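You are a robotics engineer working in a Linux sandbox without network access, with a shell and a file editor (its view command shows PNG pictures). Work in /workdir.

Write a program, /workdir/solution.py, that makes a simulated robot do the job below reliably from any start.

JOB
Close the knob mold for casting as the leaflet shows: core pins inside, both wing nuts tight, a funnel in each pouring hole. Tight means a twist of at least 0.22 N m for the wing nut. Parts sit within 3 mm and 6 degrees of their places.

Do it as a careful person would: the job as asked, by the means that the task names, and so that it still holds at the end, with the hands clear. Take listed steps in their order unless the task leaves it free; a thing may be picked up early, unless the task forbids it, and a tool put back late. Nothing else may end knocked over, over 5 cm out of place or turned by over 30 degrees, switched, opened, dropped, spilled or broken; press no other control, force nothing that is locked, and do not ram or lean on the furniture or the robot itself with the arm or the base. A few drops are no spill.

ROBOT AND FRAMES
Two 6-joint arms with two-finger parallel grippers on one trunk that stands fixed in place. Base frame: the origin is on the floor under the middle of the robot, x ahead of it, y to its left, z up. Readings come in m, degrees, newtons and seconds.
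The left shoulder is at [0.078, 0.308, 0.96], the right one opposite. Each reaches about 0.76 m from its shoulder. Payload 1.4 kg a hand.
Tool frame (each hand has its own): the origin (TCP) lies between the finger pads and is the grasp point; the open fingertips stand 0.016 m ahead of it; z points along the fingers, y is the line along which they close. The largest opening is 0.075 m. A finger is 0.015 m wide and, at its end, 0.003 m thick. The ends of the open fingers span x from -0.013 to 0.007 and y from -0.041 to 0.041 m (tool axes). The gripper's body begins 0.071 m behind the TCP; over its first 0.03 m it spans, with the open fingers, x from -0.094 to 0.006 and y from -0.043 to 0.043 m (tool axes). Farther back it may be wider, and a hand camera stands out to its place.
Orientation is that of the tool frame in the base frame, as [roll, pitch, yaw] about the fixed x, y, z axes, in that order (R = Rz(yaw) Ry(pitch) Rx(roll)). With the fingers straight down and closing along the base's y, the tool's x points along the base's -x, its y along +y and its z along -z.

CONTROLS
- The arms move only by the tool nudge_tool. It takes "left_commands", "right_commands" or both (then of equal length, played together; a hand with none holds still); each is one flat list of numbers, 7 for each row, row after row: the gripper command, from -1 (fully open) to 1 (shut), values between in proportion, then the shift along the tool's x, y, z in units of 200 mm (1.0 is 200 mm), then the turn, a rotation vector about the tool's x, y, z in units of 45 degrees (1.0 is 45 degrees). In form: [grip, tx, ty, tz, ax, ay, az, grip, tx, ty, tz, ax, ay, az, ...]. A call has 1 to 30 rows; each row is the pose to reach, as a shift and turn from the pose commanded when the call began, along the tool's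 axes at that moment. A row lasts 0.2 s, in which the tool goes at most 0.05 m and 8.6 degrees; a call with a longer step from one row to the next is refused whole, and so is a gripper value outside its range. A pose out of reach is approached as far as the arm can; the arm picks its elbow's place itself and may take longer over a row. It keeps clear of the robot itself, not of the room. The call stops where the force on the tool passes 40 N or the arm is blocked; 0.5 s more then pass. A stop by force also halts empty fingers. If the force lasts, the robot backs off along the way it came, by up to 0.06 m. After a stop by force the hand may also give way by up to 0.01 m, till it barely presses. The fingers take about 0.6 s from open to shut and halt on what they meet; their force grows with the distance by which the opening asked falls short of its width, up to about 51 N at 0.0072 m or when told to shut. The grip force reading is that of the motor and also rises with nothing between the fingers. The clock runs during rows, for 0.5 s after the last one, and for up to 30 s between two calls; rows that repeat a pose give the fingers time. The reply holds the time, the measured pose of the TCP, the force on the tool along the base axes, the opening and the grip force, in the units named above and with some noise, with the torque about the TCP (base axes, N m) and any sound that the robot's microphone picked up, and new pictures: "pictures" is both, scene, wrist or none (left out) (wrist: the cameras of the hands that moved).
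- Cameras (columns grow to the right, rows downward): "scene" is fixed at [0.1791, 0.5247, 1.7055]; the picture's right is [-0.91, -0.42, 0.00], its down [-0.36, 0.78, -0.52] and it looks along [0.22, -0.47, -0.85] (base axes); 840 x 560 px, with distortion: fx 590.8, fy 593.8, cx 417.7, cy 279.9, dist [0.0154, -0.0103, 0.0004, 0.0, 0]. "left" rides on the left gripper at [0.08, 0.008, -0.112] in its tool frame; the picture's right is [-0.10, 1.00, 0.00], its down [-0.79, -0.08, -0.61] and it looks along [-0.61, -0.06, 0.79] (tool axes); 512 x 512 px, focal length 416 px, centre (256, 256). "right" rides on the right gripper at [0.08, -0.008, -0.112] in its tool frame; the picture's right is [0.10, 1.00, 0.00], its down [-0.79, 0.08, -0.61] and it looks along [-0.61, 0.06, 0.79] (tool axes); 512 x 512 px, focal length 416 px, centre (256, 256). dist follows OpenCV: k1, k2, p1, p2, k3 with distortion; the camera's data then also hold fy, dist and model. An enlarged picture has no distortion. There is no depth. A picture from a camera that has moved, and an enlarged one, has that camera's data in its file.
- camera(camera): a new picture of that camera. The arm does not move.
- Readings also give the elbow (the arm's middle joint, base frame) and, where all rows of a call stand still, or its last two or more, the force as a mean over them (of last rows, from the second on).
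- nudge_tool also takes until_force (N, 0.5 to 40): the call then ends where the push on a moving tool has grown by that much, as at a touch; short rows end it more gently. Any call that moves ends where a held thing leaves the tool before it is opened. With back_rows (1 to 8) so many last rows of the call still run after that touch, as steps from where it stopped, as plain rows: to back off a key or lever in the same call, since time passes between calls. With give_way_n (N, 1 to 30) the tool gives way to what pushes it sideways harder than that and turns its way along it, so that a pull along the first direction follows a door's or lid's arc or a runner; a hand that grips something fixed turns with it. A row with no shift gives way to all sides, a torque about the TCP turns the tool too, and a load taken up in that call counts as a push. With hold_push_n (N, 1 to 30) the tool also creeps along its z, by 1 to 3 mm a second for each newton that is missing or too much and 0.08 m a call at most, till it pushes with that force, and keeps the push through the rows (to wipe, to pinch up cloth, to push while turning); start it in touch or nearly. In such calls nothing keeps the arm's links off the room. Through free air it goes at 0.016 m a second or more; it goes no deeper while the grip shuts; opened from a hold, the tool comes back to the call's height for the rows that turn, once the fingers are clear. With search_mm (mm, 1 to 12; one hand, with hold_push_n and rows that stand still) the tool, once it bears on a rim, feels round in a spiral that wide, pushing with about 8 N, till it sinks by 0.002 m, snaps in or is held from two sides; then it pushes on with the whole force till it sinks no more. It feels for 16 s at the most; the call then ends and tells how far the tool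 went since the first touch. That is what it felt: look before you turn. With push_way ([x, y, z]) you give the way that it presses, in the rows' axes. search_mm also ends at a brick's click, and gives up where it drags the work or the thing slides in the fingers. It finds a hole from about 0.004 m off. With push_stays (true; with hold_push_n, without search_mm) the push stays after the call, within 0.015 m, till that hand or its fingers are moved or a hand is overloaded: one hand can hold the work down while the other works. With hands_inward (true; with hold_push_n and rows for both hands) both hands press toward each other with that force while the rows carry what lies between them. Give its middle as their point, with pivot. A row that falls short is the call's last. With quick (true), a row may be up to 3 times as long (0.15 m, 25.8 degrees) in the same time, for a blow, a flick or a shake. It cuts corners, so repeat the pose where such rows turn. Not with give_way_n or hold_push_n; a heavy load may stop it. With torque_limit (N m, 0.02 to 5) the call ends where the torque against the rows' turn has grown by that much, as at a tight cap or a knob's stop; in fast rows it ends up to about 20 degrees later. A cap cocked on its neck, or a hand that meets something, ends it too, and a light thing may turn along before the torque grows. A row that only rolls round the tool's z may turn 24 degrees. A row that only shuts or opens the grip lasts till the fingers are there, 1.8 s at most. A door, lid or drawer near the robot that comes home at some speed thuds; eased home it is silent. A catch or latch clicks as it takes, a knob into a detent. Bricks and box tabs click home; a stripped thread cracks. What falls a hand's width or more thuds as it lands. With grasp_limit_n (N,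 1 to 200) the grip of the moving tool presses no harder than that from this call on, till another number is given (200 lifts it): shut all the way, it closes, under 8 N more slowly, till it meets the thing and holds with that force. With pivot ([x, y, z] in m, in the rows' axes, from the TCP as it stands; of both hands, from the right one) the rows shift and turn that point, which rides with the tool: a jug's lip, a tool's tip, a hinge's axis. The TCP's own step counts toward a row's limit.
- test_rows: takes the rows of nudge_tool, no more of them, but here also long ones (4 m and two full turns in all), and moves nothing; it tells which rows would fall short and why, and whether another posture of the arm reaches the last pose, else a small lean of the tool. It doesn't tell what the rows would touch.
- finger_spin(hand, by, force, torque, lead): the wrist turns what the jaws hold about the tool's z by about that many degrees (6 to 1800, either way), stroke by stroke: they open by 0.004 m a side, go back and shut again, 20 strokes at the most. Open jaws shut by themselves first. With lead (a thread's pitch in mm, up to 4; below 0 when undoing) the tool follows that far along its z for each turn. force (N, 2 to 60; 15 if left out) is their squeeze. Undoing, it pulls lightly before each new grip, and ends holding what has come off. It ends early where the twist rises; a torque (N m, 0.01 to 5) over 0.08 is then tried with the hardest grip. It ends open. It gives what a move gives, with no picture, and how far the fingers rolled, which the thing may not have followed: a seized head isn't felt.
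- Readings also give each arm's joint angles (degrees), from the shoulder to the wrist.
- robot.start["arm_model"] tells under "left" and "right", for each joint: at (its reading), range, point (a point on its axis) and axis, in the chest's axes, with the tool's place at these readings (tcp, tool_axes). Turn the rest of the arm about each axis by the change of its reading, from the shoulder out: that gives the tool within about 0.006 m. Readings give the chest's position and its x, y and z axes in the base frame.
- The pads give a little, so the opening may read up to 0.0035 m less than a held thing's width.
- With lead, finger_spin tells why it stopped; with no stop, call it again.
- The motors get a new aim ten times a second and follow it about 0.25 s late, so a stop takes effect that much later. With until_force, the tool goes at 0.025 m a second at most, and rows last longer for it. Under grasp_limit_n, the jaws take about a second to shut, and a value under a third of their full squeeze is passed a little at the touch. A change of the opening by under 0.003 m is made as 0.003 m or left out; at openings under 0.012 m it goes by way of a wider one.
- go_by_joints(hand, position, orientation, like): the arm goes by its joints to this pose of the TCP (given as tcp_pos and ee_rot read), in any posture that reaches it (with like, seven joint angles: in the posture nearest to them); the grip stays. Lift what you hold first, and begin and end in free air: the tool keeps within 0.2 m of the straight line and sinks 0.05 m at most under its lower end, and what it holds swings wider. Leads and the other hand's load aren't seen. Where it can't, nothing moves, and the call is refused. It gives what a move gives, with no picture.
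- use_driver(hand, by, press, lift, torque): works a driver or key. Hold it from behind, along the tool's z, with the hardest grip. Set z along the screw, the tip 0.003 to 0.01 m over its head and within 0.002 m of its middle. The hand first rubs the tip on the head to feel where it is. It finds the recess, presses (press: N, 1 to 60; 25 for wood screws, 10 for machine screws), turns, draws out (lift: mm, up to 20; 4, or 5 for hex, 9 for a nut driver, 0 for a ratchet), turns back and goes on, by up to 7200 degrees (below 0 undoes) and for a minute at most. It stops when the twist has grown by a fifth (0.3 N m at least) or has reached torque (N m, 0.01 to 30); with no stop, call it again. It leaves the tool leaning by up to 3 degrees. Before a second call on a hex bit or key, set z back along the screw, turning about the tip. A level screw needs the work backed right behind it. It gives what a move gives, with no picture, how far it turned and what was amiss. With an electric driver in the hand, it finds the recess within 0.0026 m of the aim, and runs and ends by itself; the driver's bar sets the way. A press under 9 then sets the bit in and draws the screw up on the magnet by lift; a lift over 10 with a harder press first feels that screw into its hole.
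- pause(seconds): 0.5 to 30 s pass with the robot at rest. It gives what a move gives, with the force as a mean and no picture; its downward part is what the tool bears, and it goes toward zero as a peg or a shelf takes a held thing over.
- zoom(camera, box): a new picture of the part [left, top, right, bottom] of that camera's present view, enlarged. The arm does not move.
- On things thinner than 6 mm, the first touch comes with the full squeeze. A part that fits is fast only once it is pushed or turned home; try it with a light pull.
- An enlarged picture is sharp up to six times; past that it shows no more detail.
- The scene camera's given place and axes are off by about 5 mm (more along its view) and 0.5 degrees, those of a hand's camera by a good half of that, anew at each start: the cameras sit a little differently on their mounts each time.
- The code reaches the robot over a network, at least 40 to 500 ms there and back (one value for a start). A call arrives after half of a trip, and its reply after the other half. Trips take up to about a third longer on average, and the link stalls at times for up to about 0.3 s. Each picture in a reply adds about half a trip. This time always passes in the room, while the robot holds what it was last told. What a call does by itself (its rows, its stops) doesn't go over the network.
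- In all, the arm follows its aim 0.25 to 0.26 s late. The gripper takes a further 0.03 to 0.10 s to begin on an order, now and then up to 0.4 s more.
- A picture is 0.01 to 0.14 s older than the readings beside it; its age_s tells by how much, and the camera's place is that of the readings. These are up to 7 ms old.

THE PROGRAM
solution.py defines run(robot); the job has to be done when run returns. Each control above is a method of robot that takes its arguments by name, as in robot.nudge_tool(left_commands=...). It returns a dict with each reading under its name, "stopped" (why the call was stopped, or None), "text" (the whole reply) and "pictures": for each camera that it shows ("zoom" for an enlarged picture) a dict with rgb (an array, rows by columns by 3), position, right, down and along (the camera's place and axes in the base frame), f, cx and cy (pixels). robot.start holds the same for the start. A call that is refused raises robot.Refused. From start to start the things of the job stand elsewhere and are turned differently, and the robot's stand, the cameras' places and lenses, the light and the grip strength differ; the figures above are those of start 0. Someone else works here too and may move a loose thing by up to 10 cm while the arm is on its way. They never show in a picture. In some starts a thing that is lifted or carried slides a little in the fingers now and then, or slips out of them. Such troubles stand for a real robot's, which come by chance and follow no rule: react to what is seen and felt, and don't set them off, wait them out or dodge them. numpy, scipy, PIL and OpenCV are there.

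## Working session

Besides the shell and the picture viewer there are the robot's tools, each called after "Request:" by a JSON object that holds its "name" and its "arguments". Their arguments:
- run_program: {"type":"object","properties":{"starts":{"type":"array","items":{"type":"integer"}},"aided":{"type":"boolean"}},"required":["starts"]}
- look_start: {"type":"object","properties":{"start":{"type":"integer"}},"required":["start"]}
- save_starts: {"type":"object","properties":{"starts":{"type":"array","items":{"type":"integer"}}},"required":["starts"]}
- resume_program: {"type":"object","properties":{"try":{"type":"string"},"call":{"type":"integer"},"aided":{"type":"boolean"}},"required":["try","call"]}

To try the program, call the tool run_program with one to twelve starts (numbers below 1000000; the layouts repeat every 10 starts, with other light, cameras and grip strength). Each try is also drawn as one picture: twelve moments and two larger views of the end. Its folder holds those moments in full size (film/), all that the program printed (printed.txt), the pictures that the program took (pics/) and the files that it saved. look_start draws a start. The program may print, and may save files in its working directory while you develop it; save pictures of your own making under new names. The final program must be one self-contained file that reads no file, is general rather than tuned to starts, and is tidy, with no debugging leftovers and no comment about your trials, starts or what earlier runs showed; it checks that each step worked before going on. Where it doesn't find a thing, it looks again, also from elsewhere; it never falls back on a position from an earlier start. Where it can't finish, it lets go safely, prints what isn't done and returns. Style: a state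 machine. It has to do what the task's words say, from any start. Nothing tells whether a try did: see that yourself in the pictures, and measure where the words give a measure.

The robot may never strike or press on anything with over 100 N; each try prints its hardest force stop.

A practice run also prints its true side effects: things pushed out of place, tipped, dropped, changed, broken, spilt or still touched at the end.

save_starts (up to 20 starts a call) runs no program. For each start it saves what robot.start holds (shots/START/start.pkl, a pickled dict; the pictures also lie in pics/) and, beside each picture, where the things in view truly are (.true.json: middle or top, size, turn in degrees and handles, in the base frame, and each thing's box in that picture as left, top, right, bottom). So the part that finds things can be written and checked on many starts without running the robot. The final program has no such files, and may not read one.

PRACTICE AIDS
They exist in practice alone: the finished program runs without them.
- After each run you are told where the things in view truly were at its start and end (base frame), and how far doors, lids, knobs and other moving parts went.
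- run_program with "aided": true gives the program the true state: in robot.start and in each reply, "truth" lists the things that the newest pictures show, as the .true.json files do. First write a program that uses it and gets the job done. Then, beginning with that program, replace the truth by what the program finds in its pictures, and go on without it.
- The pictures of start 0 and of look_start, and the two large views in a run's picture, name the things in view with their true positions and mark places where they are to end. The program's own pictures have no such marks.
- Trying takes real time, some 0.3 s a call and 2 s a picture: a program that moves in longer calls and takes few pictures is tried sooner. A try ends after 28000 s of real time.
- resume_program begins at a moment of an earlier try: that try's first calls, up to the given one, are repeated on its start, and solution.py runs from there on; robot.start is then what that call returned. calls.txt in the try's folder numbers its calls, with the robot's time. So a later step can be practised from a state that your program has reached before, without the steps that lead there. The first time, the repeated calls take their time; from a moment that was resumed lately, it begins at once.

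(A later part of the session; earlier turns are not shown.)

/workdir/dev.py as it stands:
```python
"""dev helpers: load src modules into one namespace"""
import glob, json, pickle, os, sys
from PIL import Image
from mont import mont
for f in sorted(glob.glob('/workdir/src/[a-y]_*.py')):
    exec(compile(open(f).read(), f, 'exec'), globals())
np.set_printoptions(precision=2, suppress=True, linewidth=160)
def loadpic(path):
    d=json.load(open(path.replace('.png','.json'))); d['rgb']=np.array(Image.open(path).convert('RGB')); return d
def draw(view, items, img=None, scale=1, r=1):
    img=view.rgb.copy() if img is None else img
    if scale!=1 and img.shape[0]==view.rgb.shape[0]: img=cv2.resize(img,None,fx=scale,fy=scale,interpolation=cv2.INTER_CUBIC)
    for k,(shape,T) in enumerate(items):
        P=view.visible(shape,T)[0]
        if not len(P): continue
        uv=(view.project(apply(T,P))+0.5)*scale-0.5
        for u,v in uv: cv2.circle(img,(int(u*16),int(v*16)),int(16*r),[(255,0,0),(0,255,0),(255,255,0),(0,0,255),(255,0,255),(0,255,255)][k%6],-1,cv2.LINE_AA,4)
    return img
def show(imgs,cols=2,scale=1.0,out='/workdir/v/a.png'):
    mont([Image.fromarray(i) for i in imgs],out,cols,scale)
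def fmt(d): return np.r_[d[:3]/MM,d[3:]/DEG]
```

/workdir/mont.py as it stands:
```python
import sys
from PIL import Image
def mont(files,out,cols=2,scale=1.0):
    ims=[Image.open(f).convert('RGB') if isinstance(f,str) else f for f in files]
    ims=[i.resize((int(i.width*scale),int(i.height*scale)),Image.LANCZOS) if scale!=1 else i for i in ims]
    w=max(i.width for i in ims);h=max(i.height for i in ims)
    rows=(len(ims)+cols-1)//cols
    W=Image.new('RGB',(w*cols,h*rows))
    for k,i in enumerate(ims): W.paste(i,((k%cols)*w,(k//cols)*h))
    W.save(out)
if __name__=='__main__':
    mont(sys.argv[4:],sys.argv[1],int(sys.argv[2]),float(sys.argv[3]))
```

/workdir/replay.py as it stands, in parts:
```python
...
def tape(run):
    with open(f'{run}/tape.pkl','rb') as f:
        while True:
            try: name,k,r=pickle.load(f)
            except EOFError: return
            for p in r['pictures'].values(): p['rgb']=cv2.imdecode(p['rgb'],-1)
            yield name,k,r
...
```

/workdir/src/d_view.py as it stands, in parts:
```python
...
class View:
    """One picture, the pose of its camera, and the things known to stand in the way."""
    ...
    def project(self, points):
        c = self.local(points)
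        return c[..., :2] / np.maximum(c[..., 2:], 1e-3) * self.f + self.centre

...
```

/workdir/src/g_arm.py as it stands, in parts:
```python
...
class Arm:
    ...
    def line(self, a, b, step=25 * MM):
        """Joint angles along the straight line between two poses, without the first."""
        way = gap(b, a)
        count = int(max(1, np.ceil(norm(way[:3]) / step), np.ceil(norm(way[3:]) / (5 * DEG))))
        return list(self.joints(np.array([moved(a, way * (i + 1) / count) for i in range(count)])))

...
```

Request:
{"name": "run_program", "arguments": {"starts": [30,31,32,33,34,35,36,37,38,39], "aided": true}}

```text
start 30: the program ran to its end; ended at 169 s after 56 calls; force stops 0; side effects: none; picture: runs/026_start30/film.png
truly, at the start (base frame, m): pink mold half middle [0.387, -0.032, 0.765], turned -30.0 degrees; teal mold half middle [0.666, 0.273, 0.765], turned 137.0 degrees; clamp plate middle [0.635, -0.155, 0.766], turned -90.0 degrees; core pin middle [0.377, 0.13, 0.766], turned -135.0 degrees; small funnel middle [0.414, -0.204, 0.773], turned 139.0 degrees; core pin middle [0.623, 0.017, 0.766], turned -171.0 degrees; small funnel middle [0.368, -0.277, 0.762], turned 20.0 degrees; wing nut middle [0.401, 0.058, 0.759], turned 171.0 degrees; wing nut middle [0.572, 0.176, 0.759], turned 177.0 degrees; clamp base middle [0.525, 0.035, 0.795], turned -90.0 degrees; mold project board middle [0.535, 0.035, 0.755], turned -90.0 degrees
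truly, at the end (base frame, m): pink mold half middle [0.387, -0.032, 0.765], turned -30.0 degrees; teal mold half middle [0.666, 0.273, 0.765], turned 137.0 degrees; clamp plate middle [0.635, -0.155, 0.766], turned -90.0 degrees; core pin middle [0.377, 0.13, 0.766], turned -135.0 degrees; small funnel middle [0.414, -0.204, 0.773], turned 139.0 degrees; core pin middle [0.623, 0.017, 0.766], turned -171.0 degrees; small funnel middle [0.368, -0.277, 0.762], turned 20.0 degrees; wing nut middle [0.401, 0.058, 0.759], turned 171.0 degrees; wing nut middle [0.572, 0.176, 0.759], turned 177.0 degrees; clamp base middle [0.525, 0.035, 0.795], turned -90.0 degrees; purple t-shirt middle [0.725, 0.544, 0.775], its own corners (two of the hem, then the upper outer ends) [[0.768, 0.544, 0.745], [0.725, 0.56, 0.745], [0.676, 0.624, 0.745], [0.736, 0.438, 0.747]], the middle of its top edge [0.675, 0.519, 0.745], 20% lying open; mold project board middle [0.535, 0.035, 0.755], turned -90.0 degrees; shirt basket middle [0.72, 0.54, 0.765], turned -90.0 degrees

start 31: the program ran to its end; ended at 161 s after 54 calls; force stops 0; side effects: none; picture: runs/026_start31/film.png
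truly, at the start (base frame, m): pink mold half middle [0.404, 0.001, 0.765], turned 25.0 degrees; teal mold half middle [0.665, 0.045, 0.765], turned -144.0 degrees; clamp plate middle [0.635, -0.155, 0.766], turned -90.0 degrees; core pin middle [0.643, 0.129, 0.766], turned 164.0 degrees; small funnel middle [0.363, -0.295, 0.762], turned 123.0 degrees; core pin middle [0.56, 0.239, 0.766], turned -106.0 degrees; small funnel middle [0.538, -0.286, 0.773], turned -127.0 degrees; wing nut middle [0.402, -0.235, 0.759], turned -90.0 degrees; wing nut middle [0.384, 0.092, 0.759], turned -4.0 degrees; clamp base middle [0.525, 0.035, 0.795], turned -90.0 degrees; mold project board middle [0.535, 0.035, 0.755], turned -90.0 degrees
truly, at the end (base frame, m): pink mold half middle [0.404, 0.001, 0.765], turned 25.0 degrees; teal mold half middle [0.665, 0.045, 0.765], turned -144.0 degrees; core pin middle [0.643, 0.129, 0.766], turned 164.0 degrees; small funnel middle [0.363, -0.295, 0.762], turned 123.0 degrees; core pin middle [0.56, 0.239, 0.766], turned -106.0 degrees; wing nut middle [0.402, -0.235, 0.759], turned -90.0 degrees; wing nut middle [0.384, 0.092, 0.759], turned -4.0 degrees; clamp base middle [0.525, 0.035, 0.795], turned -90.0 degrees; mold project board middle [0.535, 0.035, 0.755], turned -90.0 degrees; purple t-shirt middle [0.725, 0.544, 0.775], its own corners (two of the hem, then the upper outer ends) [[0.768, 0.544, 0.745], [0.725, 0.56, 0.745], [0.676, 0.624, 0.745], [0.736, 0.438, 0.747]], the middle of its top edge [0.675, 0.519, 0.745], 20% lying open; shirt basket middle [0.72, 0.54, 0.765], turned -90.0 degrees

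start 32: the program ran to its end; ended at 150 s after 52 calls; force stops 0; side effects: none; picture: runs/026_start32/film.png
truly, at the start (base frame, m): pink mold half middle [0.411, 0.344, 0.765], turned 24.0 degrees; teal mold half middle [0.641, 0.076, 0.765], turned -86.0 degrees; clamp plate middle [0.635, -0.105, 0.766], turned -90.0 degrees; core pin middle [0.507, 0.29, 0.766], turned -55.0 degrees; small funnel middle [0.363, 0.1, 0.762], turned 158.0 degrees; core pin middle [0.383, -0.014, 0.766], turned -57.0 degrees; small funnel middle [0.568, -0.176, 0.773], turned -63.0 degrees; wing nut middle [0.389, -0.072, 0.759], turned -121.0 degrees; wing nut middle [0.38, -0.139, 0.759], turned -114.0 degrees; clamp base middle [0.525, 0.085, 0.795], turned -90.0 degrees; mold project board middle [0.535, 0.085, 0.755], turned -90.0 degrees
truly, at the end (base frame, m): pink mold half middle [0.411, 0.344, 0.765], turned 24.0 degrees; teal mold half middle [0.641, 0.076, 0.765], turned -86.0 degrees; clamp plate middle [0.635, -0.105, 0.766], turned -90.0 degrees; core pin middle [0.507, 0.29, 0.766], turned -55.0 degrees; small funnel middle [0.568, -0.176, 0.773], turned -63.0 degrees; clamp base middle [0.525, 0.085, 0.795], turned -90.0 degrees; mold project board middle [0.535, 0.085, 0.755], turned -90.0 degrees; shirt basket middle [0.72, 0.59, 0.765], turned -90.0 degrees

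start 33: the program ran to its end; ended at 185 s after 72 calls; force stops 0; side effects: none; picture: runs/026_start33/film.png
truly, at the start (base frame, m): pink mold half middle [0.308, 0.387, 0.765], turned -128.0 degrees; teal mold half middle [0.496, 0.318, 0.765], turned 50.0 degrees; clamp plate middle [0.535, -0.105, 0.766], turned -90.0 degrees; core pin middle [0.315, 0.077, 0.766], turned -64.0 degrees; small funnel middle [0.472, -0.176, 0.773], turned 168.0 degrees; core pin middle [0.309, 0.018, 0.766], turned 14.0 degrees; small funnel middle [0.332, -0.265, 0.752], turned -27.0 degrees; wing nut middle [0.323, 0.154, 0.759], turned -154.0 degrees; wing nut middle [0.61, 0.069, 0.751], turned -59.0 degrees; clamp base middle [0.425, 0.085, 0.795], turned -90.0 degrees; mold project board middle [0.435, 0.085, 0.755], turned -90.0 degrees
truly, at the end (base frame, m): pink mold half middle [0.308, 0.387, 0.765], turned -128.0 degrees; teal mold half middle [0.496, 0.318, 0.765], turned 50.0 degrees; clamp plate middle [0.535, -0.105, 0.766], turned -90.0 degrees; core pin middle [0.315, 0.077, 0.766], turned -64.0 degrees; small funnel middle [0.472, -0.176, 0.773], turned 168.0 degrees; core pin middle [0.309, 0.018, 0.766], turned 14.0 degrees; small funnel middle [0.332, -0.265, 0.752], turned -27.0 degrees; wing nut middle [0.323, 0.154, 0.759], turned -154.0 degrees; wing nut middle [0.61, 0.069, 0.751], turned -59.0 degrees; purple t-shirt middle [0.624, 0.594, 0.775], its own corners (two of the hem, then the upper outer ends) [[0.668, 0.594, 0.745], [0.625, 0.61, 0.745], [0.576, 0.674, 0.745], [0.635, 0.488, 0.747]], the middle of its top edge [0.574, 0.57, 0.745], 20% lying open; shirt basket middle [0.62, 0.59, 0.765], turned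 -90.0 degrees; green t-shirt middle [0.615, -0.424, 0.775], its own corners (two of the hem, then the upper outer ends) [[0.572, -0.424, 0.745], [0.615, -0.44, 0.745], [0.664, -0.504, 0.745], [0.604, -0.318, 0.747]], the middle of its top edge [0.666, -0.399, 0.745], 20% lying open; shirt basket middle [0.62, -0.42, 0.765], turned -90.0 degrees

start 34: the program ran to its end; ended at 154 s after 54 calls; force stops 0; side effects: none; picture: runs/026_start34/film.png
truly, at the start (base frame, m): pink mold half middle [0.508, 0.24, 0.765], turned 98.0 degrees; teal mold half middle [0.631, 0.214, 0.765], turned -88.0 degrees; clamp plate middle [0.585, -0.155, 0.766], turned -90.0 degrees; core pin middle [0.557, 0.33, 0.766], turned 19.0 degrees; small funnel middle [0.38, -0.288, 0.773], turned -21.0 degrees; core pin middle [0.419, 0.311, 0.766], turned -153.0 degrees; small funnel middle [0.394, -0.028, 0.773], turned -61.0 degrees; wing nut middle [0.344, 0.047, 0.759], turned 87.0 degrees; wing nut middle [0.57, 0.003, 0.759], turned -41.0 degrees; clamp base middle [0.475, 0.035, 0.795], turned -90.0 degrees; mold project board middle [0.485, 0.035, 0.755], turned -90.0 degrees
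truly, at the end (base frame, m): pink mold half middle [0.508, 0.24, 0.765], turned 98.0 degrees; teal mold half middle [0.631, 0.214, 0.765], turned -88.0 degrees; clamp plate middle [0.585, -0.155, 0.766], turned -90.0 degrees; core pin middle [0.557, 0.33, 0.766], turned 19.0 degrees; small funnel middle [0.38, -0.288, 0.773], turned -21.0 degrees; core pin middle [0.419, 0.311, 0.766], turned -153.0 degrees; small funnel middle [0.394, -0.028, 0.773], turned -61.0 degrees; wing nut middle [0.344, 0.047, 0.759], turned 87.0 degrees; wing nut middle [0.57, 0.003, 0.759], turned -41.0 degrees; clamp base middle [0.475, 0.035, 0.795], turned -90.0 degrees; mold project board middle [0.485, 0.035, 0.755], turned -90.0 degrees; purple t-shirt middle [0.675, 0.544, 0.775], its own corners (two of the hem, then the upper outer ends) [[0.718, 0.544, 0.745], [0.675, 0.56, 0.745], [0.626, 0.624, 0.745], [0.686, 0.438, 0.747]], the middle of its top edge [0.625, 0.519, 0.745], 20% lying open; shirt basket middle [0.67, 0.54, 0.765], turned -90.0 degrees

start 35: the program ran to its end; ended at 163 s after 55 calls; force stops 0; side effects: none; picture: runs/026_start35/film.png
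truly, at the start (base frame, m): pink mold half middle [0.388, 0.114, 0.765], turned 0.0 degrees; teal mold half middle [0.455, 0.315, 0.765], turned -128.0 degrees; clamp plate middle [0.635, -0.155, 0.766], turned -90.0 degrees; core pin middle [0.396, -0.068, 0.766], turned 50.0 degrees; small funnel middle [0.394, -0.245, 0.773], turned -17.0 degrees; core pin middle [0.406, -0.031, 0.766], turned -24.0 degrees; small funnel middle [0.439, 0.032, 0.773], turned -125.0 degrees; wing nut middle [0.648, -0.023, 0.759], turned 28.0 degrees; wing nut middle [0.365, 0.029, 0.751], turned -24.0 degrees; clamp base middle [0.525, 0.035, 0.795], turned -90.0 degrees; mold project board middle [0.535, 0.035, 0.755], turned -90.0 degrees
truly, at the end (base frame, m): pink mold half middle [0.388, 0.114, 0.765], turned 0.0 degrees; teal mold half middle [0.455, 0.315, 0.765], turned -128.0 degrees; clamp plate middle [0.635, -0.155, 0.766], turned -90.0 degrees; core pin middle [0.396, -0.068, 0.766], turned 50.0 degrees; small funnel middle [0.394, -0.245, 0.773], turned -17.0 degrees; core pin middle [0.406, -0.031, 0.766], turned -24.0 degrees; small funnel middle [0.439, 0.032, 0.773], turned -125.0 degrees; wing nut middle [0.365, 0.029, 0.751], turned -24.0 degrees; clamp base middle [0.525, 0.035, 0.795], turned -90.0 degrees; mold project board middle [0.535, 0.035, 0.755], turned -90.0 degrees; purple t-shirt middle [0.725, 0.544, 0.775], its own corners (two of the hem, then the upper outer ends) [[0.768, 0.544, 0.745], [0.725, 0.56, 0.745], [0.676, 0.624, 0.745], [0.735, 0.438, 0.747]], the middle of its top edge [0.674, 0.52, 0.745], 20% lying open; shirt basket middle [0.72, 0.54, 0.765], turned -90.0 degrees

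start 36: the program ran to its end; ended at 210 s after 77 calls; force stops 0; side effects: none; picture: runs/026_start36/film.png
truly, at the start (base frame, m): pink mold half middle [0.458, 0.388, 0.765], turned 126.0 degrees; teal mold half middle [0.573, 0.245, 0.765], turned 73.0 degrees; clamp plate middle [0.535, -0.005, 0.766], turned -90.0 degrees; core pin middle [0.53, 0.483, 0.766], turned 121.0 degrees; small funnel middle [0.444, -0.063, 0.773], turned 97.0 degrees; core pin middle [0.454, 0.501, 0.766], turned 146.0 degrees; small funnel middle [0.41, -0.135, 0.773], turned -103.0 degrees; wing nut middle [0.329, 0.154, 0.759], turned -79.0 degrees; wing nut middle [0.267, 0.209, 0.75], turned 25.0 degrees; clamp base middle [0.425, 0.185, 0.795], turned -90.0 degrees; mold project board middle [0.435, 0.185, 0.755], turned -90.0 degrees
truly, at the end (base frame, m): pink mold half middle [0.458, 0.388, 0.765], turned 126.0 degrees; teal mold half middle [0.573, 0.245, 0.765], turned 73.0 degrees; clamp plate middle [0.535, -0.005, 0.766], turned -90.0 degrees; core pin middle [0.53, 0.483, 0.766], turned 121.0 degrees; small funnel middle [0.444, -0.063, 0.773], turned 97.0 degrees; core pin middle [0.454, 0.501, 0.766], turned 146.0 degrees; small funnel middle [0.41, -0.135, 0.773], turned -103.0 degrees; wing nut middle [0.329, 0.154, 0.759], turned -79.0 degrees; wing nut middle [0.267, 0.209, 0.75], turned 25.0 degrees; clamp base middle [0.425, 0.185, 0.795], turned -90.0 degrees; mold project board middle [0.435, 0.185, 0.755], turned -90.0 degrees; mold leaflet middle [0.773, 0.158, 0.873], turned -85.0 degrees; green t-shirt middle [0.614, -0.321, 0.773], its own corners (two of the hem, then the upper outer ends) [[0.572, -0.324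, 0.745], [0.615, -0.34, 0.745], [0.664, -0.404, 0.745], [0.604, -0.218, 0.747]], the middle of its top edge [0.665, -0.299, 0.746], 20% lying open; shirt basket middle [0.62, -0.32, 0.765], turned -90.0 degrees

start 37: the program crashed; ended at 118 s after 34 calls; force stops 0; side effects: none; picture: runs/026_start37/film.png
truly, at the start (base frame, m): pink mold half middle [0.245, 0.315, 0.765], turned 51.0 degrees; teal mold half middle [0.507, 0.372, 0.765], turned -13.0 degrees; clamp plate middle [0.485, -0.105, 0.766], turned -90.0 degrees; core pin middle [0.417, 0.311, 0.766], turned -25.0 degrees; small funnel middle [0.387, -0.221, 0.773], turned -106.0 degrees; core pin middle [0.242, 0.13, 0.766], turned -57.0 degrees; small funnel middle [0.216, 0.028, 0.762], turned 160.0 degrees; wing nut middle [0.304, -0.131, 0.759], turned -162.0 degrees; wing nut middle [0.271, 0.084, 0.759], turned -11.0 degrees; clamp base middle [0.375, 0.085, 0.795], turned -90.0 degrees; mold project board middle [0.385, 0.085, 0.755], turned -90.0 degrees
truly, at the end (base frame, m): pink mold half middle [0.245, 0.315, 0.765], turned 51.0 degrees; teal mold half middle [0.507, 0.372, 0.765], turned -13.0 degrees; clamp plate middle [0.485, -0.105, 0.766], turned -90.0 degrees; core pin middle [0.417, 0.311, 0.766], turned -25.0 degrees; small funnel middle [0.387, -0.221, 0.773], turned -106.0 degrees; core pin middle [0.242, 0.13, 0.766], turned -57.0 degrees; small funnel middle [0.216, 0.028, 0.762], turned 160.0 degrees; wing nut middle [0.304, -0.131, 0.759], turned -162.0 degrees; wing nut middle [0.271, 0.084, 0.759], turned -11.0 degrees; clamp base middle [0.375, 0.085, 0.795], turned -90.0 degrees; mold project board middle [0.385, 0.085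, 0.755], turned -90.0 degrees; mold leaflet middle [0.691, -0.016, 0.873], turned -82.0 degrees; green t-shirt middle [0.565, -0.424, 0.775], its own corners (two of the hem, then the upper outer ends) [[0.522, -0.424, 0.745], [0.565, -0.44, 0.745], [0.614, -0.504, 0.745], [0.554, -0.318, 0.747]], the middle of its top edge [0.616, -0.399, 0.745], 20% lying open; shirt basket middle [0.57, -0.42, 0.765], turned -90.0 degrees
Traceback (most recent call last):
  File "solution.py", line 1397, in run
    for arm in cell.arms: cell.learn(arm)
                          ~~~~~~~~~~^^^^^
  File "solution.py", line 1229, in learn
    self.base.pose, misses = calibrate(self.arms, self.sightings, self.base.pose)
                             ~~~~~~~~~^^^^^^^^^^^^^^^^^^^^^^^^^^^^^^^^^^^^^^^^^^^
  File "solution.py", line 902, in calibrate
    miss = misses(x)
  File "solution.py", line 897, in misses
    return np.array([gap(arm.pose(q) @ arm.mount @ seen, place) for arm, q, seen in sightings]) \
           ~~~~~~~~~~~~~~~~~~~~~~~~~~~~~~~~~~~~~~~~~~~~~~~~~~~~~~~~~~~~~~~~~~~~~~~~~~~~~~~~~~~~~~
ValueError: operands could not be broadcast together with shapes (0,) (6,)

start 38: the program ran to its end; ended at 158 s after 56 calls; force stops 0; side effects: none; picture: runs/026_start38/film.png
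truly, at the start (base frame, m): pink mold half middle [0.284, 0.476, 0.765], turned -120.0 degrees; teal mold half middle [0.425, 0.409, 0.765], turned 177.0 degrees; clamp plate middle [0.485, -0.005, 0.766], turned -90.0 degrees; core pin middle [0.574, 0.346, 0.746], turned 89.0 degrees; small funnel middle [0.552, 0.012, 0.762], turned 79.0 degrees; core pin middle [0.467, 0.223, 0.766], turned -44.0 degrees; small funnel middle [0.553, -0.075, 0.762], turned -5.0 degrees; wing nut middle [0.336, 0.001, 0.759], turned 61.0 degrees; wing nut middle [0.419, -0.05, 0.759], turned -9.0 degrees; clamp base middle [0.375, 0.185, 0.795], turned -90.0 degrees; mold project board middle [0.385, 0.185, 0.755], turned -90.0 degrees; mold leaflet middle [0.693, 0.238, 0.873], turned -91.0 degrees; green t-shirt middle [0.565, -0.324, 0.775], its own corners (two of the hem, then the upper outer ends) [[0.522, -0.324, 0.745], [0.565, -0.34, 0.745], [0.614, -0.404, 0.745], [0.554, -0.218, 0.747]], the middle of its top edge [0.615, -0.299, 0.745], 20% lying open
truly, at the end (base frame, m): pink mold half middle [0.284, 0.476, 0.765], turned -120.0 degrees; teal mold half middle [0.425, 0.409, 0.765], turned 177.0 degrees; clamp plate middle [0.485, -0.005, 0.766], turned -90.0 degrees; core pin middle [0.574, 0.346, 0.746], turned 89.0 degrees; small funnel middle [0.552, 0.012, 0.762], turned 79.0 degrees; core pin middle [0.467, 0.223, 0.766], turned -44.0 degrees; green t-shirt middle [0.565, -0.324, 0.775], its own corners (two of the hem, then the upper outer ends) [[0.522, -0.324, 0.745], [0.565, -0.34, 0.745], [0.614, -0.404, 0.745], [0.554, -0.218, 0.747]], the middle of its top edge [0.615, -0.299, 0.745], 20% lying open; shirt basket middle [0.57, -0.32, 0.765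], turned -90.0 degrees; clamp base middle [0.375, 0.185, 0.795], turned -90.0 degrees; mold project board middle [0.385, 0.185, 0.755], turned -90.0 degrees; purple t-shirt middle [0.575, 0.694, 0.775], its own corners (two of the hem, then the upper outer ends) [[0.618, 0.694, 0.745], [0.575, 0.71, 0.745], [0.526, 0.774, 0.745], [0.586, 0.588, 0.747]], the middle of its top edge [0.525, 0.669, 0.745], 20% lying open; shirt basket middle [0.57, 0.69, 0.765], turned -90.0 degrees

start 39: the program ran to its end; ended at 164 s after 71 calls; force stops 0; side effects: none; picture: runs/026_start39/film.png
truly, at the start (base frame, m): pink mold half middle [0.416, 0.362, 0.765], turned -178.0 degrees; teal mold half middle [0.568, 0.155, 0.765], turned 90.0 degrees; clamp plate middle [0.535, -0.155, 0.766], turned -90.0 degrees; core pin middle [0.504, -0.031, 0.766], turned 89.0 degrees; small funnel middle [0.385, -0.13, 0.773], turned -165.0 degrees; core pin middle [0.507, 0.148, 0.766], turned -50.0 degrees; small funnel middle [0.249, -0.256, 0.752], turned 93.0 degrees; wing nut middle [0.437, -0.122, 0.759], turned -98.0 degrees; wing nut middle [0.341, 0.008, 0.759], turned 31.0 degrees; clamp base middle [0.425, 0.035, 0.795], turned -90.0 degrees; mold project board middle [0.435, 0.035, 0.755], turned -90.0 degrees; purple t-shirt middle [0.625, 0.544, 0.775], its own corners (two of the hem, then the upper outer ends) [[0.668, 0.544, 0.745], [0.625, 0.56, 0.745], [0.576, 0.624, 0.745], [0.635, 0.438, 0.747]], the middle of its top edge [0.574, 0.52, 0.745], 20% lying open; shirt basket middle [0.62, 0.54, 0.765], turned -90.0 degrees
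truly, at the end (base frame, m): pink mold half middle [0.416, 0.362, 0.765], turned -178.0 degrees; teal mold half middle [0.568, 0.155, 0.765], turned 90.0 degrees; clamp plate middle [0.535, -0.155, 0.766], turned -90.0 degrees; core pin middle [0.504, -0.031, 0.766], turned 89.0 degrees; small funnel middle [0.385, -0.13, 0.773], turned -165.0 degrees; core pin middle [0.507, 0.148, 0.766], turned -50.0 degrees; small funnel middle [0.249, -0.256, 0.752], turned 93.0 degrees; wing nut middle [0.437, -0.122, 0.759], turned -98.0 degrees; wing nut middle [0.341, 0.008, 0.759], turned 31.0 degrees; purple t-shirt middle [0.625, 0.544, 0.775], its own corners (two of the hem, then the upper outer ends) [[0.668, 0.544, 0.745], [0.625, 0.56, 0.745], [0.576, 0.624, 0.745], [0.635, 0.438, 0.747]], the middle of its top edge [0.574, 0.52, 0.745], 20% lying open; shirt basket middle [0.62, 0.54, 0.765], turned -90.0 degrees; mold leaflet middle [0.721, 0.12, 0.873], turned -92.0 degrees; green t-shirt middle [0.616, -0.474, 0.775], its own corners (two of the hem, then the upper outer ends) [[0.572, -0.474, 0.745], [0.615, -0.49, 0.745], [0.664, -0.554, 0.745], [0.605, -0.368, 0.747]], the middle of its top edge [0.666, -0.449, 0.745], 20% lying open; clamp base middle [0.425, 0.035, 0.795], turned -90.0 degrees; shirt basket middle [0.62, -0.47, 0.765], turned -90.0 degrees; mold project board middle [0.435, 0.035, 0.755], turned -90.0 degrees
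```

```bash
cd /workdir; for d in $(ls -d runs/* | tail -10); do echo $d; grep -v 'sight\|sweep' $d/log.txt | cut -c1-260; grep 'sight\|sweep' $d/log.txt | cut -d' ' -f4- | tr '\n' ' '; echo; done
```

```text
runs/026_start30
[4 10s] <nudge_tool> {} left hand out of reach, approached as far as the arm can: row 15 (row 15: joint 4 at its end (1 is at the shoulder); short by 0.019 m and 5.0 degrees)
[5 10s] base [0.513, -0.005, 0.751] 91.9 [[525.0, 35.0, 795.0, -90.0, 0]]
[21 67s] left mount 0.958 [0.9 -0.5 4.7 0.6 0.6 0.5] [-0.0, 0.0, 1.2, 5.9, 0.7, -0.6] [0. -0. -1.8 -0.1 0. -0.2] [6.2, 1.8, 0.7, 0.7, 0.5, 0.8, 0.9, 0.6]
[38 128s] right mount 0.981 [0.7 -0.6 -1.8 -0.2 0.3 -0.6] [1.7, 0.2, 0.6, 0.1, -0.5, -3.2] [-2.3 2.3 1.4 -0.1 0.2 0.1] [6.1, 1.8, 0.8, 0.6, 0.5, 0.8, 0.9, 0.6, 0.4, 0.5, 0.6, 0.7, 0.5, 0.6, 0.3]
[38 128s] base [0.5091, 0.0517, 0.751] 92.1 [[525.0, 35.0, 795.0, -90.0, 0]]
[56 169s] SAVED cal
(0.68, 587) (0.83, 404) (0.91, 565) (0.98, 505) (0.94, 560) (0.96, 468) (0.96, 578) (0.98, 547) (0.96, 531) (0.97, 471) (0.95, 591) (0.93, 586) (0.95, 488) (0.97, 548) (0.88, 615) right 4.5 right 20.2 right 20 right 4.42 left 8.2 left 27.5 left 7.48 left 7 
runs/026_start31
[2 3s] <nudge_tool> {} right hand out of reach, approached as far as the arm can: row 3 (row 3: joint 4 at its end (1 is at the shoulder); short by 0.008 m and 0.0 degrees)
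[4 10s] <nudge_tool> {} left hand out of reach, approached as far as the arm can: row 14 (row 14: joint 4 at its end (1 is at the shoulder); short by 0.01 m and 3.0 degrees)
[5 10s] base [0.522, 0.036, 0.751] 87.5 [[525.0, 35.0, 795.0, -90.0, 0]]
[18 55s] left mount 0.955 [4.4 0.3 -1.8 0.4 0.8 0.5] [-0.0, 0.2, 0.0, -0.6, 1.8, 2.0] [-0. 0. 1.3 -0.2 -0.3 -0. ] [0.9, 0.3, 0.3, 0.5, 0.5, 0.5, 0.6]
[36 122s] right mount 0.952 [-2.1 -1.2 3.5 -0.4 0.3 -0. ] [1.5, 0.2, -0.3, -3.2, 1.4, -4.4] [-1.3 1.5 2.1 -0. 0.1 -0.5] [0.9, 0.3, 0.3, 0.5, 0.5, 0.5, 0.6, 0.7, 0.3, 0.4, 0.5, 0.5, 0.3, 0.5]
[36 122s] base [0.5341, 0.0419, 0.751] 90.8 [[525.0, 35.0, 795.0, -90.0, 0]]
[54 161s] SAVED cal
(0.93, 509) (0.97, 519) (0.94, 600) (0.97, 588) (0.84, 553) (0.96, 547) (0.98, 535) (0.83, 441) (0.88, 563) (0.88, 575) (0.85, 614) (0.97, 548) (0.93, 576) (0.91, 582) right 4.17 right 20.1 right 19.8 right 4.46 left 4.07 left 24.8 left 25.5 left 4.66 
runs/026_start32
[2 2s] <nudge_tool> {} right hand out of reach, approached as far as the arm can: row 3 (row 3: joint 4 at its end (1 is at the shoulder); short by 0.014 m and 0.0 degrees)
[4 8s] <nudge_tool> {} left hand out of reach, approached as far as the arm can: row 9 (row 9: joint 4 at its end (1 is at the shoulder); short by 0.009 m and 3.0 degrees)
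[5 8s] base [0.531, 0.094, 0.751] 91.6 [[525.0, 85.0, 795.0, -90.0, 0]]
[18 52s] left mount 0.977 [-0.3 1.6 -2.5 0.1 0.3 0.3] [0.0, -0.4, 0.1, -1.7, -0.7, -1.8] [-0. 0. -1.4 0.2 0.2 0.4] [0.5, 0.5, 0.5, 0.2, 0.5, 0.4, 0.5]
[33 106s] right mount 0.946 [-1.6 -1. 4.3 -0.3 0.2 -0.4] [-1.0, -0.1, 1.1, 0.1, 0.6, -4.3] [0.8 2.8 1.2 -0. 0.1 -0.2] [0.5, 0.5, 0.5, 0.2, 0.5, 0.4, 0.5, 0.4, 0.5, 0.5, 0.6, 0.6, 0.7, 0.4]
[33 106s] base [0.5292, 0.0774, 0.751] 89 [[525.0, 85.0, 795.0, -90.0, 0]]
[52 150s] SAVED cal
(0.9, 571) (0.97, 519) (1.0, 396) (0.97, 560) (0.93, 609) (0.95, 511) (0.95, 545) (0.91, 539) (0.9, 549) (0.94, 551) (0.87, 614) (0.86, 547) (0.92, 619) (0.94, 574) right 4.35 right 23.8 right 23.9 right 4.5 left 11.7 left 28.3 left 28.3 left 4.34 
runs/026_start33
[2 2s] <nudge_tool> {} right hand out of reach, approached as far as the arm can: row 3 (row 3: joint 4 at its end (1 is at the shoulder); short by 0.005 m and 0.0 degrees)
[4 9s] <nudge_tool> {} left hand out of reach, approached as far as the arm can: row 9 (row 9: joint 4 at its end (1 is at the shoulder); short by 0.01 m and 3.0 degrees)
[5 9s] base [0.438, 0.258, 0.751] 89.9 [[425.0, 85.0, 795.0, -90.0, 0]]
[29 81s] left mount 0.969 [-4. 0.3 6.3 0.2 0.6 0.8] [-0.0, 0.0, -0.3, -0.8, 1.9, -0.4] [0. 0. -4.3 -0.1 -0.2 0. ] [0.1]
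[55 150s] right mount 0.967 [-1.6 -4.1 3.8 0.1 0.5 -0.1] [0.0, 0.0, 0.0, 0.0, 0.0, 0.0] [0. 0. 0. 0. 0. 0.] [0.1]
[55 150s] base [0.4342, 0.2582, 0.751] 89.8 [[425.0, 85.0, 795.0, -90.0, 0]]
[72 185s] SAVED cal
(0.55, 239) (0.44, 546) (0.46, 548) (0.36, 474) (0.3, 409) (0.41, 612) (0.37, 609) (0.36, 537) (0.41, 590) (0.49, 549) (0.4, 492) (0.45, 547) (0.34, 548) (0.4, 548) (0.38, 551) (0.27, 486) (0.35, 606) (0.41, 607) (0.34, 549) (0.39, 611) (0.35, 548) (0.38, 611) (0.34, 616) right 4 right 4.51 left 4.42 left 4.92 left 4.23 left 4.46 left 3.89 left 4.26 
runs/026_start34
[4 10s] <nudge_tool> {} left hand out of reach, approached as far as the arm can: row 16 (row 16: joint 4 at its end (1 is at the shoulder); short by 0.01 m and 3.0 degrees)
[5 10s] base [0.475, 0.029, 0.751] 88.1 [[475.0, 35.0, 795.0, -90.0, 0]]
[19 53s] left mount 0.986 [-2.7 0. -4.9 0.4 -0. 0.4] [0.0, -0.4, 0.7, 0.8, -0.6, 1.2] [-0. 0. -2.2 -0.1 0.3 -0.1] [0.6, 0.3, 1.1, 0.7, 0.2, 0.5, 0.5]
[36 116s] right mount 0.975 [0.1 2.5 -3.7 -0.5 0.5 -0.8] [0.3, -0.2, 0.5, -0.6, 0.7, 1.6] [-0.8 0.8 -0.7 0. -0.1 0.4] [0.6, 0.3, 1.1, 0.7, 0.2, 0.5, 0.5, 0.1, 0.4, 0.4, 0.6, 0.5, 0.5, 0.6]
[36 116s] base [0.4747, 0.0382, 0.751] 90.6 [[475.0, 35.0, 795.0, -90.0, 0]]
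[54 154s] SAVED cal
(0.92, 577) (0.95, 519) (0.96, 428) (0.98, 511) (0.98, 483) (0.93, 559) (0.97, 545) (0.94, 526) (0.96, 490) (0.94, 541) (0.94, 558) (0.96, 572) (0.97, 549) (0.98, 479) right 4.82 right 4.14 right 20 right 4.49 left 4.73 left 4.56 left 5.3 left 4.73 
runs/026_start35
[4 9s] <nudge_tool> {} left hand out of reach, approached as far as the arm can: row 8 (row 8: joint 4 at its end (1 is at the shoulder); short by 0.01 m and 3.0 degrees)
[5 9s] base [0.522, 0.04, 0.751] 92.7 [[525.0, 35.0, 795.0, -90.0, 0]]
[18 55s] left mount 0.957 [-0.9 -0.2 0.5 0.5 0.5 0.3] [0.0, 0.0, 0.4, 2.6, 0.0, -3.0] [0. -0. -2.4 -0.3 -0.1 0.3] [1.0, 0.3, 0.5, 0.6, 0.7, 0.7, 0.6]
[37 121s] right mount 0.65 [4.3 1.7 2.4 0.9 -0.1 0.3] [1.2, -0.8, 0.8, -0.5, 2.7, -0.9] [-1.2 4.3 -5.9 -0.1 -0.2 0.3] [1.0, 0.3, 0.5, 0.6, 0.7, 0.8, 0.6, 0.5, 0.4, 1.2, 0.5, 0.9, 0.7, 0.5]
[37 121s] base [0.5196, 0.0381, 0.751] 90.7 [[525.0, 35.0, 795.0, -90.0, 0]]
[55 162s] SAVED cal
(0.95, 486) (0.91, 523) (0.88, 599) (0.96, 590) (0.89, 581) (0.99, 486) (0.97, 548) (0.96, 479) (0.92, 560) (0.94, 586) (0.93, 585) (0.97, 535) (0.94, 615) (0.97, 605) right 4.53 right 19.8 right 19.3 right 4.39 left 4.88 left 24.6 left 5.38 left 4.89 
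runs/026_start36
[2 2s] <nudge_tool> {} right hand out of reach, approached as far as the arm can: row 3 (row 3: joint 4 at its end (1 is at the shoulder); short by 0.009 m and 0.0 degrees)
[3 7s] <nudge_tool> {} the right forearm leant on something, up to 28 N / stops so far: 1 / stopped in row 17 (right hand): the arm was blocked (forearm on something outside); the commanded pose is now the measured one
[4 12s] <nudge_tool> {} left hand out of reach, approached as far as the arm can: row 20 (row 20: joint 4 at its end (1 is at the shoulder); short by 0.005 m and 2.0 degrees) / the right forearm leant on something, up to 4 N / stops so far: 1
[6 16s] <nudge_tool> {} stops so far: 1
[7 17s] <nudge_tool> {} the right forearm leant on something, up to 11 N / stops so far: 1
[8 21s] <nudge_tool> {} the right forearm leant on something, up to 4 N / stops so far: 1
[9 27s] <nudge_tool> {} right hand out of reach, approached as far as the arm can: row 23 (row 23: joint 4 at its end (1 is at the shoulder); short by 0.008 m and 3.0 degrees) / the right forearm leant on something, up to 8 N / stops so far: 1
[10 27s] base [0.567, -0.068, 0.751] 82.9 [[425.0, 185.0, 795.0, -90.0, 0]]
[11 36s] <nudge_tool> {} the right forearm leant on something, up to 13 N / stops so far: 2 / stopped in row 24 (right hand): the arm was blocked (hand on something outside); the commanded pose is now the measured one
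[12 42s] <nudge_tool> {} stops so far: 2
[14 49s] <nudge_tool> {} stops so far: 2
[16 55s] <nudge_tool> {} stops so far: 2
[18 61s] <nudge_tool> {} stops so far: 2
[20 68s] <nudge_tool> {} stops so far: 2
[21 69s] <nudge_tool> {} stops so far: 2
[23 74s] <nudge_tool> {} stops so far: 2
[25 80s] <nudge_tool> {} stops so far: 2
[27 84s] <nudge_tool> {} stops so far: 2
[29 90s] <nudge_tool> {} stops so far: 2
[31 96s] <nudge_tool> {} stops so far: 2
[33 100s] <nudge_tool> {} stops so far: 2
[34 100s] left mount 0.967 [-0.3 1. 2.4 0.1 0.7 0.6] [1.0, 0.8, 0.5, -1.0, -3.3, -4.9] [-0.8 4.1 -16. 0.6 0.3 0.5] [0.4, 0.4]
[35 107s] <nudge_tool> {} stops so far: 2
[36 111s] <nudge_tool> {} stops so far: 2
[38 115s] <nudge_tool> {} stops so far: 2
[40 123s] <nudge_tool> {} stops so far: 2
[41 125s] <nudge_tool> {} stops so far: 2
[43 132s] <nudge_tool> {} stops so far: 2
[45 138s] <nudge_tool> {} stops so far: 2
[47 145s] <nudge_tool> {} stops so far: 2
[48 148s] <nudge_tool> {} stops so far: 2
[50 155s] <nudge_tool> {} stops so far: 2
[52 162s] <nudge_tool> {} stops so far: 2
[54 165s] <nudge_tool> {} stops so far: 2
[56 169s] <nudge_tool> {} stops so far: 2
[58 173s] <nudge_tool> {} stops so far: 2
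[59 173s] right mount 0.956 [0.7 1.1 0.2 -0.5 0.2 -0.6] [-0.2, -4.1, -1.6, 0.8, -3.9, -2.8] [0.7 -4.1 15.6 -0.4 0.4 -0.3] [0.4, 0.4]
[59 173s] base [0.5717, -0.0658, 0.751] 87.3 [[425.0, 185.0, 795.0, -90.0, 0]]
[60 180s] <nudge_tool> {} stops so far: 2
[62 183s] <nudge_tool> {} stops so far: 2
[64 185s] <nudge_tool> {} stops so far: 2
[66 188s] <nudge_tool> {} stops so far: 2
[68 190s] <nudge_tool> {} stops so far: 2
[70 194s] <nudge_tool> {} stops so far: 2
[72 199s] <nudge_tool> {} the right forearm leant on something, up to 32 N / stops so far: 3 / stopped in row 24 (right hand): the arm was blocked (hand on something outside); the commanded pose is now the measured one
[73 206s] <nudge_tool> {} stops so far: 3
[74 207s] <nudge_tool> {} stops so far: 3
[76 209s] <nudge_tool> {} stops so far: 3
[77 209s] SAVED cal
(0.34, 234) (0.56, 240) (0.33, 495) (0.45, 506) (0.38, 603) (0.36, 548) (0.43, 562) (0.38, 530) (0.4, 451) (0.38, 578) (0.31, 586) (0.36, 583) (0.59, 493) (0.39, 510) (0.34, 534) (0.45, 589) (0.42, 615) (0.5, 580) (0.39, 587) (0.41, 586) (0.36, 610) (0.43, 565) (0.4, 616) (0.44, 491) right 4.25 right 24.2 right 24.1 right 11.7 right 20.1 right 46.6 left 23.1 left 4.2 
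runs/026_start37
[4 10s] <nudge_tool> {} left hand out of reach, approached as far as the arm can: row 8 (row 8: joint 4 at its end (1 is at the shoulder); short by 0.01 m and 3.0 degrees)
[9 29s] <nudge_tool> {} right hand out of reach, approached as far as the arm can: row 26 (row 26: joint 4 at its end (1 is at the shoulder); short by 0.027 m and 7.0 degrees)
[10 29s] base [0.45, 0.1, 0.751] 0 [[375.0, 85.0, 795.0, -90.0, 0]]
(0.47, 586) (0.44, 355) (0.33, 432) (0.14, 374) (0.27, 383) (0.35, 543) (0.29, 590) (0.49, 608) (0.2, 423) (0.47, 530) (0.31, 543) (0.34, 509) (0.2, 448) 
runs/026_start38
[2 2s] <nudge_tool> {} right hand out of reach, approached as far as the arm can: row 3 (row 3: joint 4 at its end (1 is at the shoulder); short by 0.006 m and 0.0 degrees)
[3 6s] <nudge_tool> {} the right forearm leant on something, up to 31 N / stops so far: 1 / stopped in row 16 (right hand): the arm was blocked (hand on something outside); the commanded pose is now the measured one
[4 9s] <nudge_tool> {} left hand out of reach, approached as far as the arm can: row 9 (row 9: joint 4 at its end (1 is at the shoulder); short by 0.007 m and 2.0 degrees) / the right forearm leant on something, up to 4 N / stops so far: 1
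[5 9s] base [0.382, 0.163, 0.751] 89.7 [[375.0, 185.0, 795.0, -90.0, 0]]
[6 17s] <nudge_tool> {} the right forearm leant on something, up to 4 N / stops so far: 1
[8 24s] <nudge_tool> {} stops so far: 1
[9 26s] <nudge_tool> {} stops so far: 1
[11 34s] <nudge_tool> {} stops so far: 1
[12 39s] <nudge_tool> {} stops so far: 1
[14 44s] <nudge_tool> {} stops so far: 1
[16 48s] <nudge_tool> {} the right forearm leant on something, up to 4 N / stops so far: 1
[18 56s] <nudge_tool> {} stops so far: 1
[19 57s] <nudge_tool> {} stops so far: 1
[21 64s] <nudge_tool> {} stops so far: 1
[22 64s] left mount 0.975 [3.3 1.1 -0.6 0.3 0.8 0.5] [0.0, -0.8, -0.7, 0.4, -1.1, -1.1] [-0. 0. -7.1 0.1 -0.4 0. ] [7.4, 0.5, 1.5, 0.5, 0.7, 0.6, 0.7, 0.3]
[23 74s] <nudge_tool> {} stops so far: 1
[24 76s] <nudge_tool> {} stops so far: 1
[25 83s] <nudge_tool> {} stops so far: 1
[27 90s] <nudge_tool> {} stops so far: 1
[29 98s] <nudge_tool> {} stops so far: 1
[31 104s] <nudge_tool> {} stops so far: 1
[33 110s] <nudge_tool> {} stops so far: 1
[35 115s] <nudge_tool> {} stops so far: 1
[37 124s] <nudge_tool> {} stops so far: 1
[38 125s] <nudge_tool> {} stops so far: 1
[39 125s] right mount 0.969 [-2.8 -0.4 1.4 -0.2 -0.1 -0.6] [-0.4, 0.4, 0.2, -0.4, 0.4, -0.4] [-0.4 1.7 0.5 -0. 0.6 0. ] [7.4, 0.5, 1.5, 0.5, 0.7, 0.6, 0.7, 0.3, 0.2, 0.3, 0.7, 0.5, 0.3, 0.8, 0.3]
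[39 125s] base [0.379, 0.1849, 0.751] 90.1 [[375.0, 185.0, 795.0, -90.0, 0]]
[40 133s] <nudge_tool> {} stops so far: 1
[42 136s] <nudge_tool> {} stops so far: 1
[44 140s] <nudge_tool> {} the right forearm leant on something, up to 16 N / stops so far: 2 / stopped in row 13 (right hand): the arm was blocked; the commanded pose is now the measured one
[45 144s] <nudge_tool> {} stops so far: 2
[47 147s] <nudge_tool> {} stops so far: 2
[49 150s] <nudge_tool> {} stops so far: 2
[51 153s] <nudge_tool> {} stops so far: 2
[53 156s] <nudge_tool> {} stops so far: 2
[55 158s] <nudge_tool> {} stops so far: 2
[56 158s] SAVED cal
(0.67, 214) (0.93, 587) (0.99, 498) (0.95, 476) (0.91, 546) (0.94, 621) (0.94, 608) (0.98, 591) (0.94, 526) (0.95, 550) (0.89, 578) (0.95, 594) (0.91, 537) (0.91, 611) (0.9, 570) right 4.37 right 4.5 left 4.97 left 5.21 left 5.31 left 5.07 left 5.06 left 11.1 
runs/026_start39
[2 3s] <nudge_tool> {} right hand out of reach, approached as far as the arm can: row 3 (row 3: joint 4 at its end (1 is at the shoulder); short by 0.009 m and 0.0 degrees)
[4 11s] <nudge_tool> {} left hand out of reach, approached as far as the arm can: row 16 (row 16: joint 4 at its end (1 is at the shoulder); short by 0.014 m and 4.0 degrees)
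[5 11s] base [0.586, 0.197, 0.751] 90.4 [[425.0, 35.0, 795.0, -90.0, 0]]
[29 80s] left mount 0.973 [-2.2 0.4 1.5 0.3 0.2 0.6] [-0.0, 0.3, 0.5, 0.9, 1.0, -0.1] [0. 0. 3.2 -0.2 0. 0. ] [0.0]
[52 120s] right mount 0.98 [0.8 -2.2 -3.2 -0.2 0.1 -0.1] [0.0, 0.0, 0.0, 0.0, 0.0, 0.0] [0. 0. 0. 0. 0. 0.] [0.0]
[52 120s] base [0.5836, 0.1971, 0.751] 90.4 [[425.0, 35.0, 795.0, -90.0, 0]]
[71 164s] SAVED cal
(0.58, 265) (0.37, 565) (0.39, 538) (0.4, 599) (0.42, 405) (0.44, 588) (0.47, 491) (0.37, 617) (0.42, 534) (0.44, 587) (0.34, 516) (0.34, 590) (0.36, 541) (0.39, 592) (0.37, 548) (0.37, 594) (0.45, 559) (0.36, 622) (0.39, 595) (0.38, 598) (0.36, 593) (0.4, 587) (0.38, 590) right 4.73 right 19.5 left 26.2 left 4.5 left 5.62 left 28.9 left 25.4 left 3.88 
```

```bash
cd /workdir && ls runs/026_start36 runs/026_start36/film | head -40; python3 - <<'E'
from dev import *
import glob
fs=['shots/6/pics/000_scene.png','shots/8/pics/000_scene.png']+sorted(glob.glob('runs/026_start36/film/*'))[1:2]+sorted(glob.glob('runs/026_start38/film/*'))[1:2]
mont([Image.open(f).resize((840,560)) for f in fs],'v/a.png',2,0.9)
E
```

```text
runs/026_start36:
calls.txt
film
film.png
log.txt
pics
printed.txt
solution.py
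state_cal.pkl
tape.pkl

runs/026_start36/film:
00_0s.png
01_16s.png
02_36s.png
03_55s.png
04_68s.png
05_80s.png
06_96s.png
07_115s.png
08_132s.png
09_165s.png
10_190s.png
11_210s.png
```

View /workdir/v/a.png

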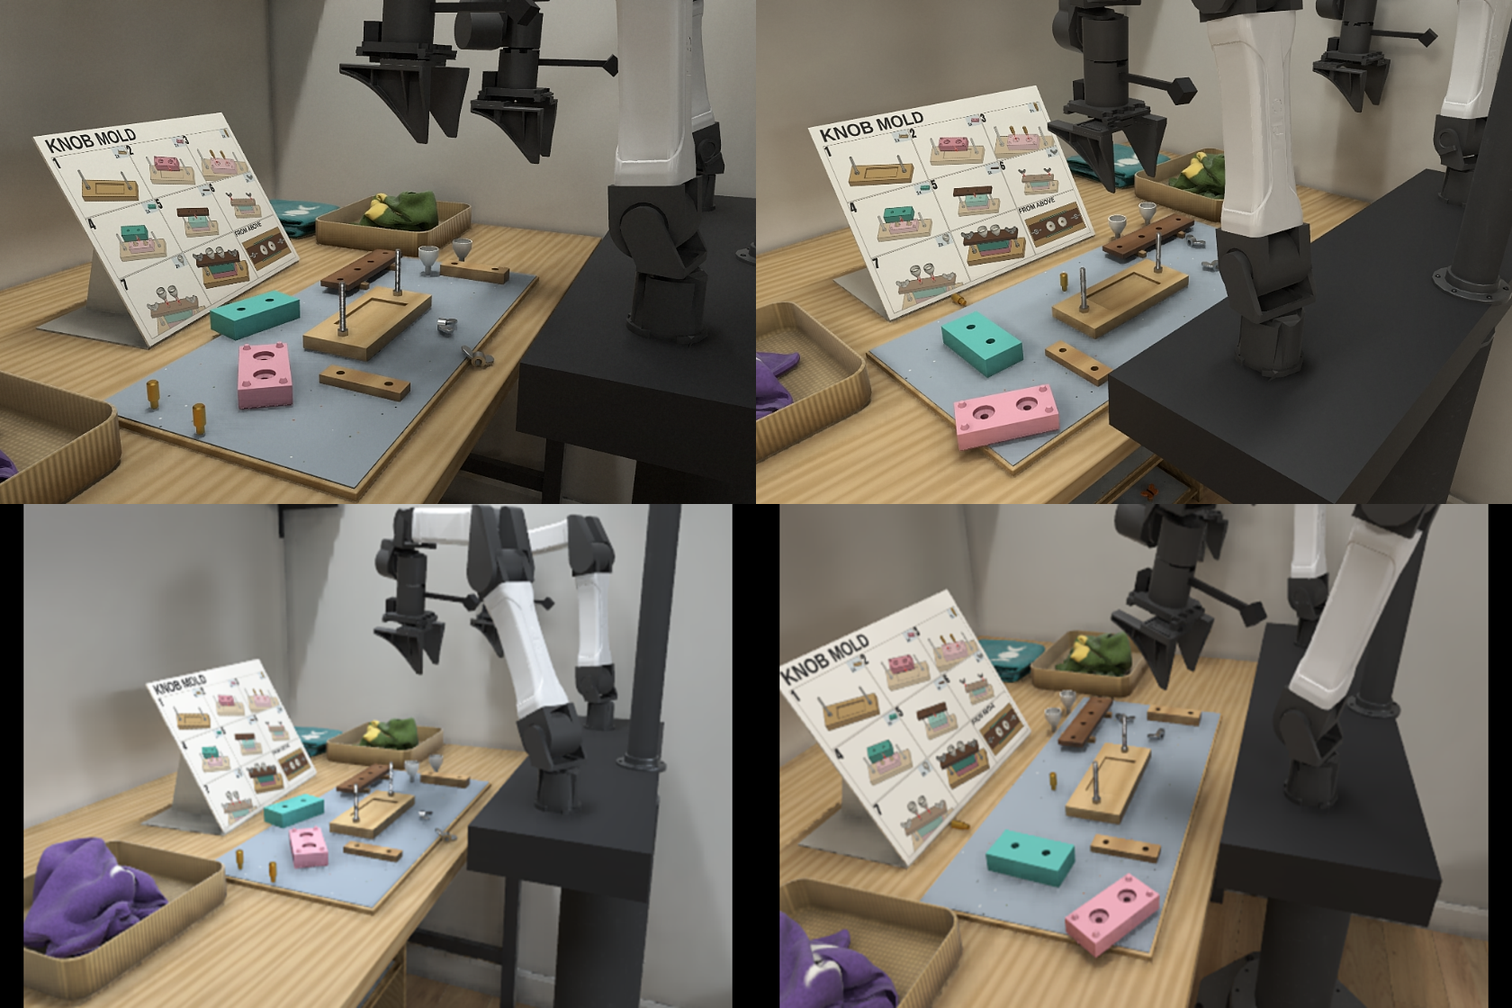

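```bash
cd /workdir && python3 - <<'E'
from dev import *
import glob,replay
ims=[]
for s in (36,38,37,34):
    st=next(replay.tape(f'runs/026_start{s}'))[2]; p=st['pictures']['scene']; v=View(p); img=v.rgb.copy()
    b=[e for e in st['truth'] if 'board' in e['name']][0]['centre']; print(s,b,np.round(p['position'],2))
    for dy,c in ((-0.6,(255,0,0)),(-0.7,(0,255,0)),(-0.8,(0,0,255))):
        for a,bb in (((-0.2,dy,0.74),(0.6,dy,0.74)),):
            uv=v.project(np.array([a,bb])+[b[0],b[1],0]); cv2.line(img,tuple(int(x) for x in uv[0]),tuple(int(x) for x in uv[1]),c,1)
    ims.append(img)
show(ims,2,0.9)
E
```

```text
36 [0.435, 0.185, 0.755] [-0.08  1.27  1.18]
38 [0.385, 0.185, 0.755] [0.11 0.99 1.28]
37 [0.385, 0.085, 0.755] [-0.02  0.89  1.13]
34 [0.485, 0.035, 0.755] [-0.06  1.21  1.12]
```

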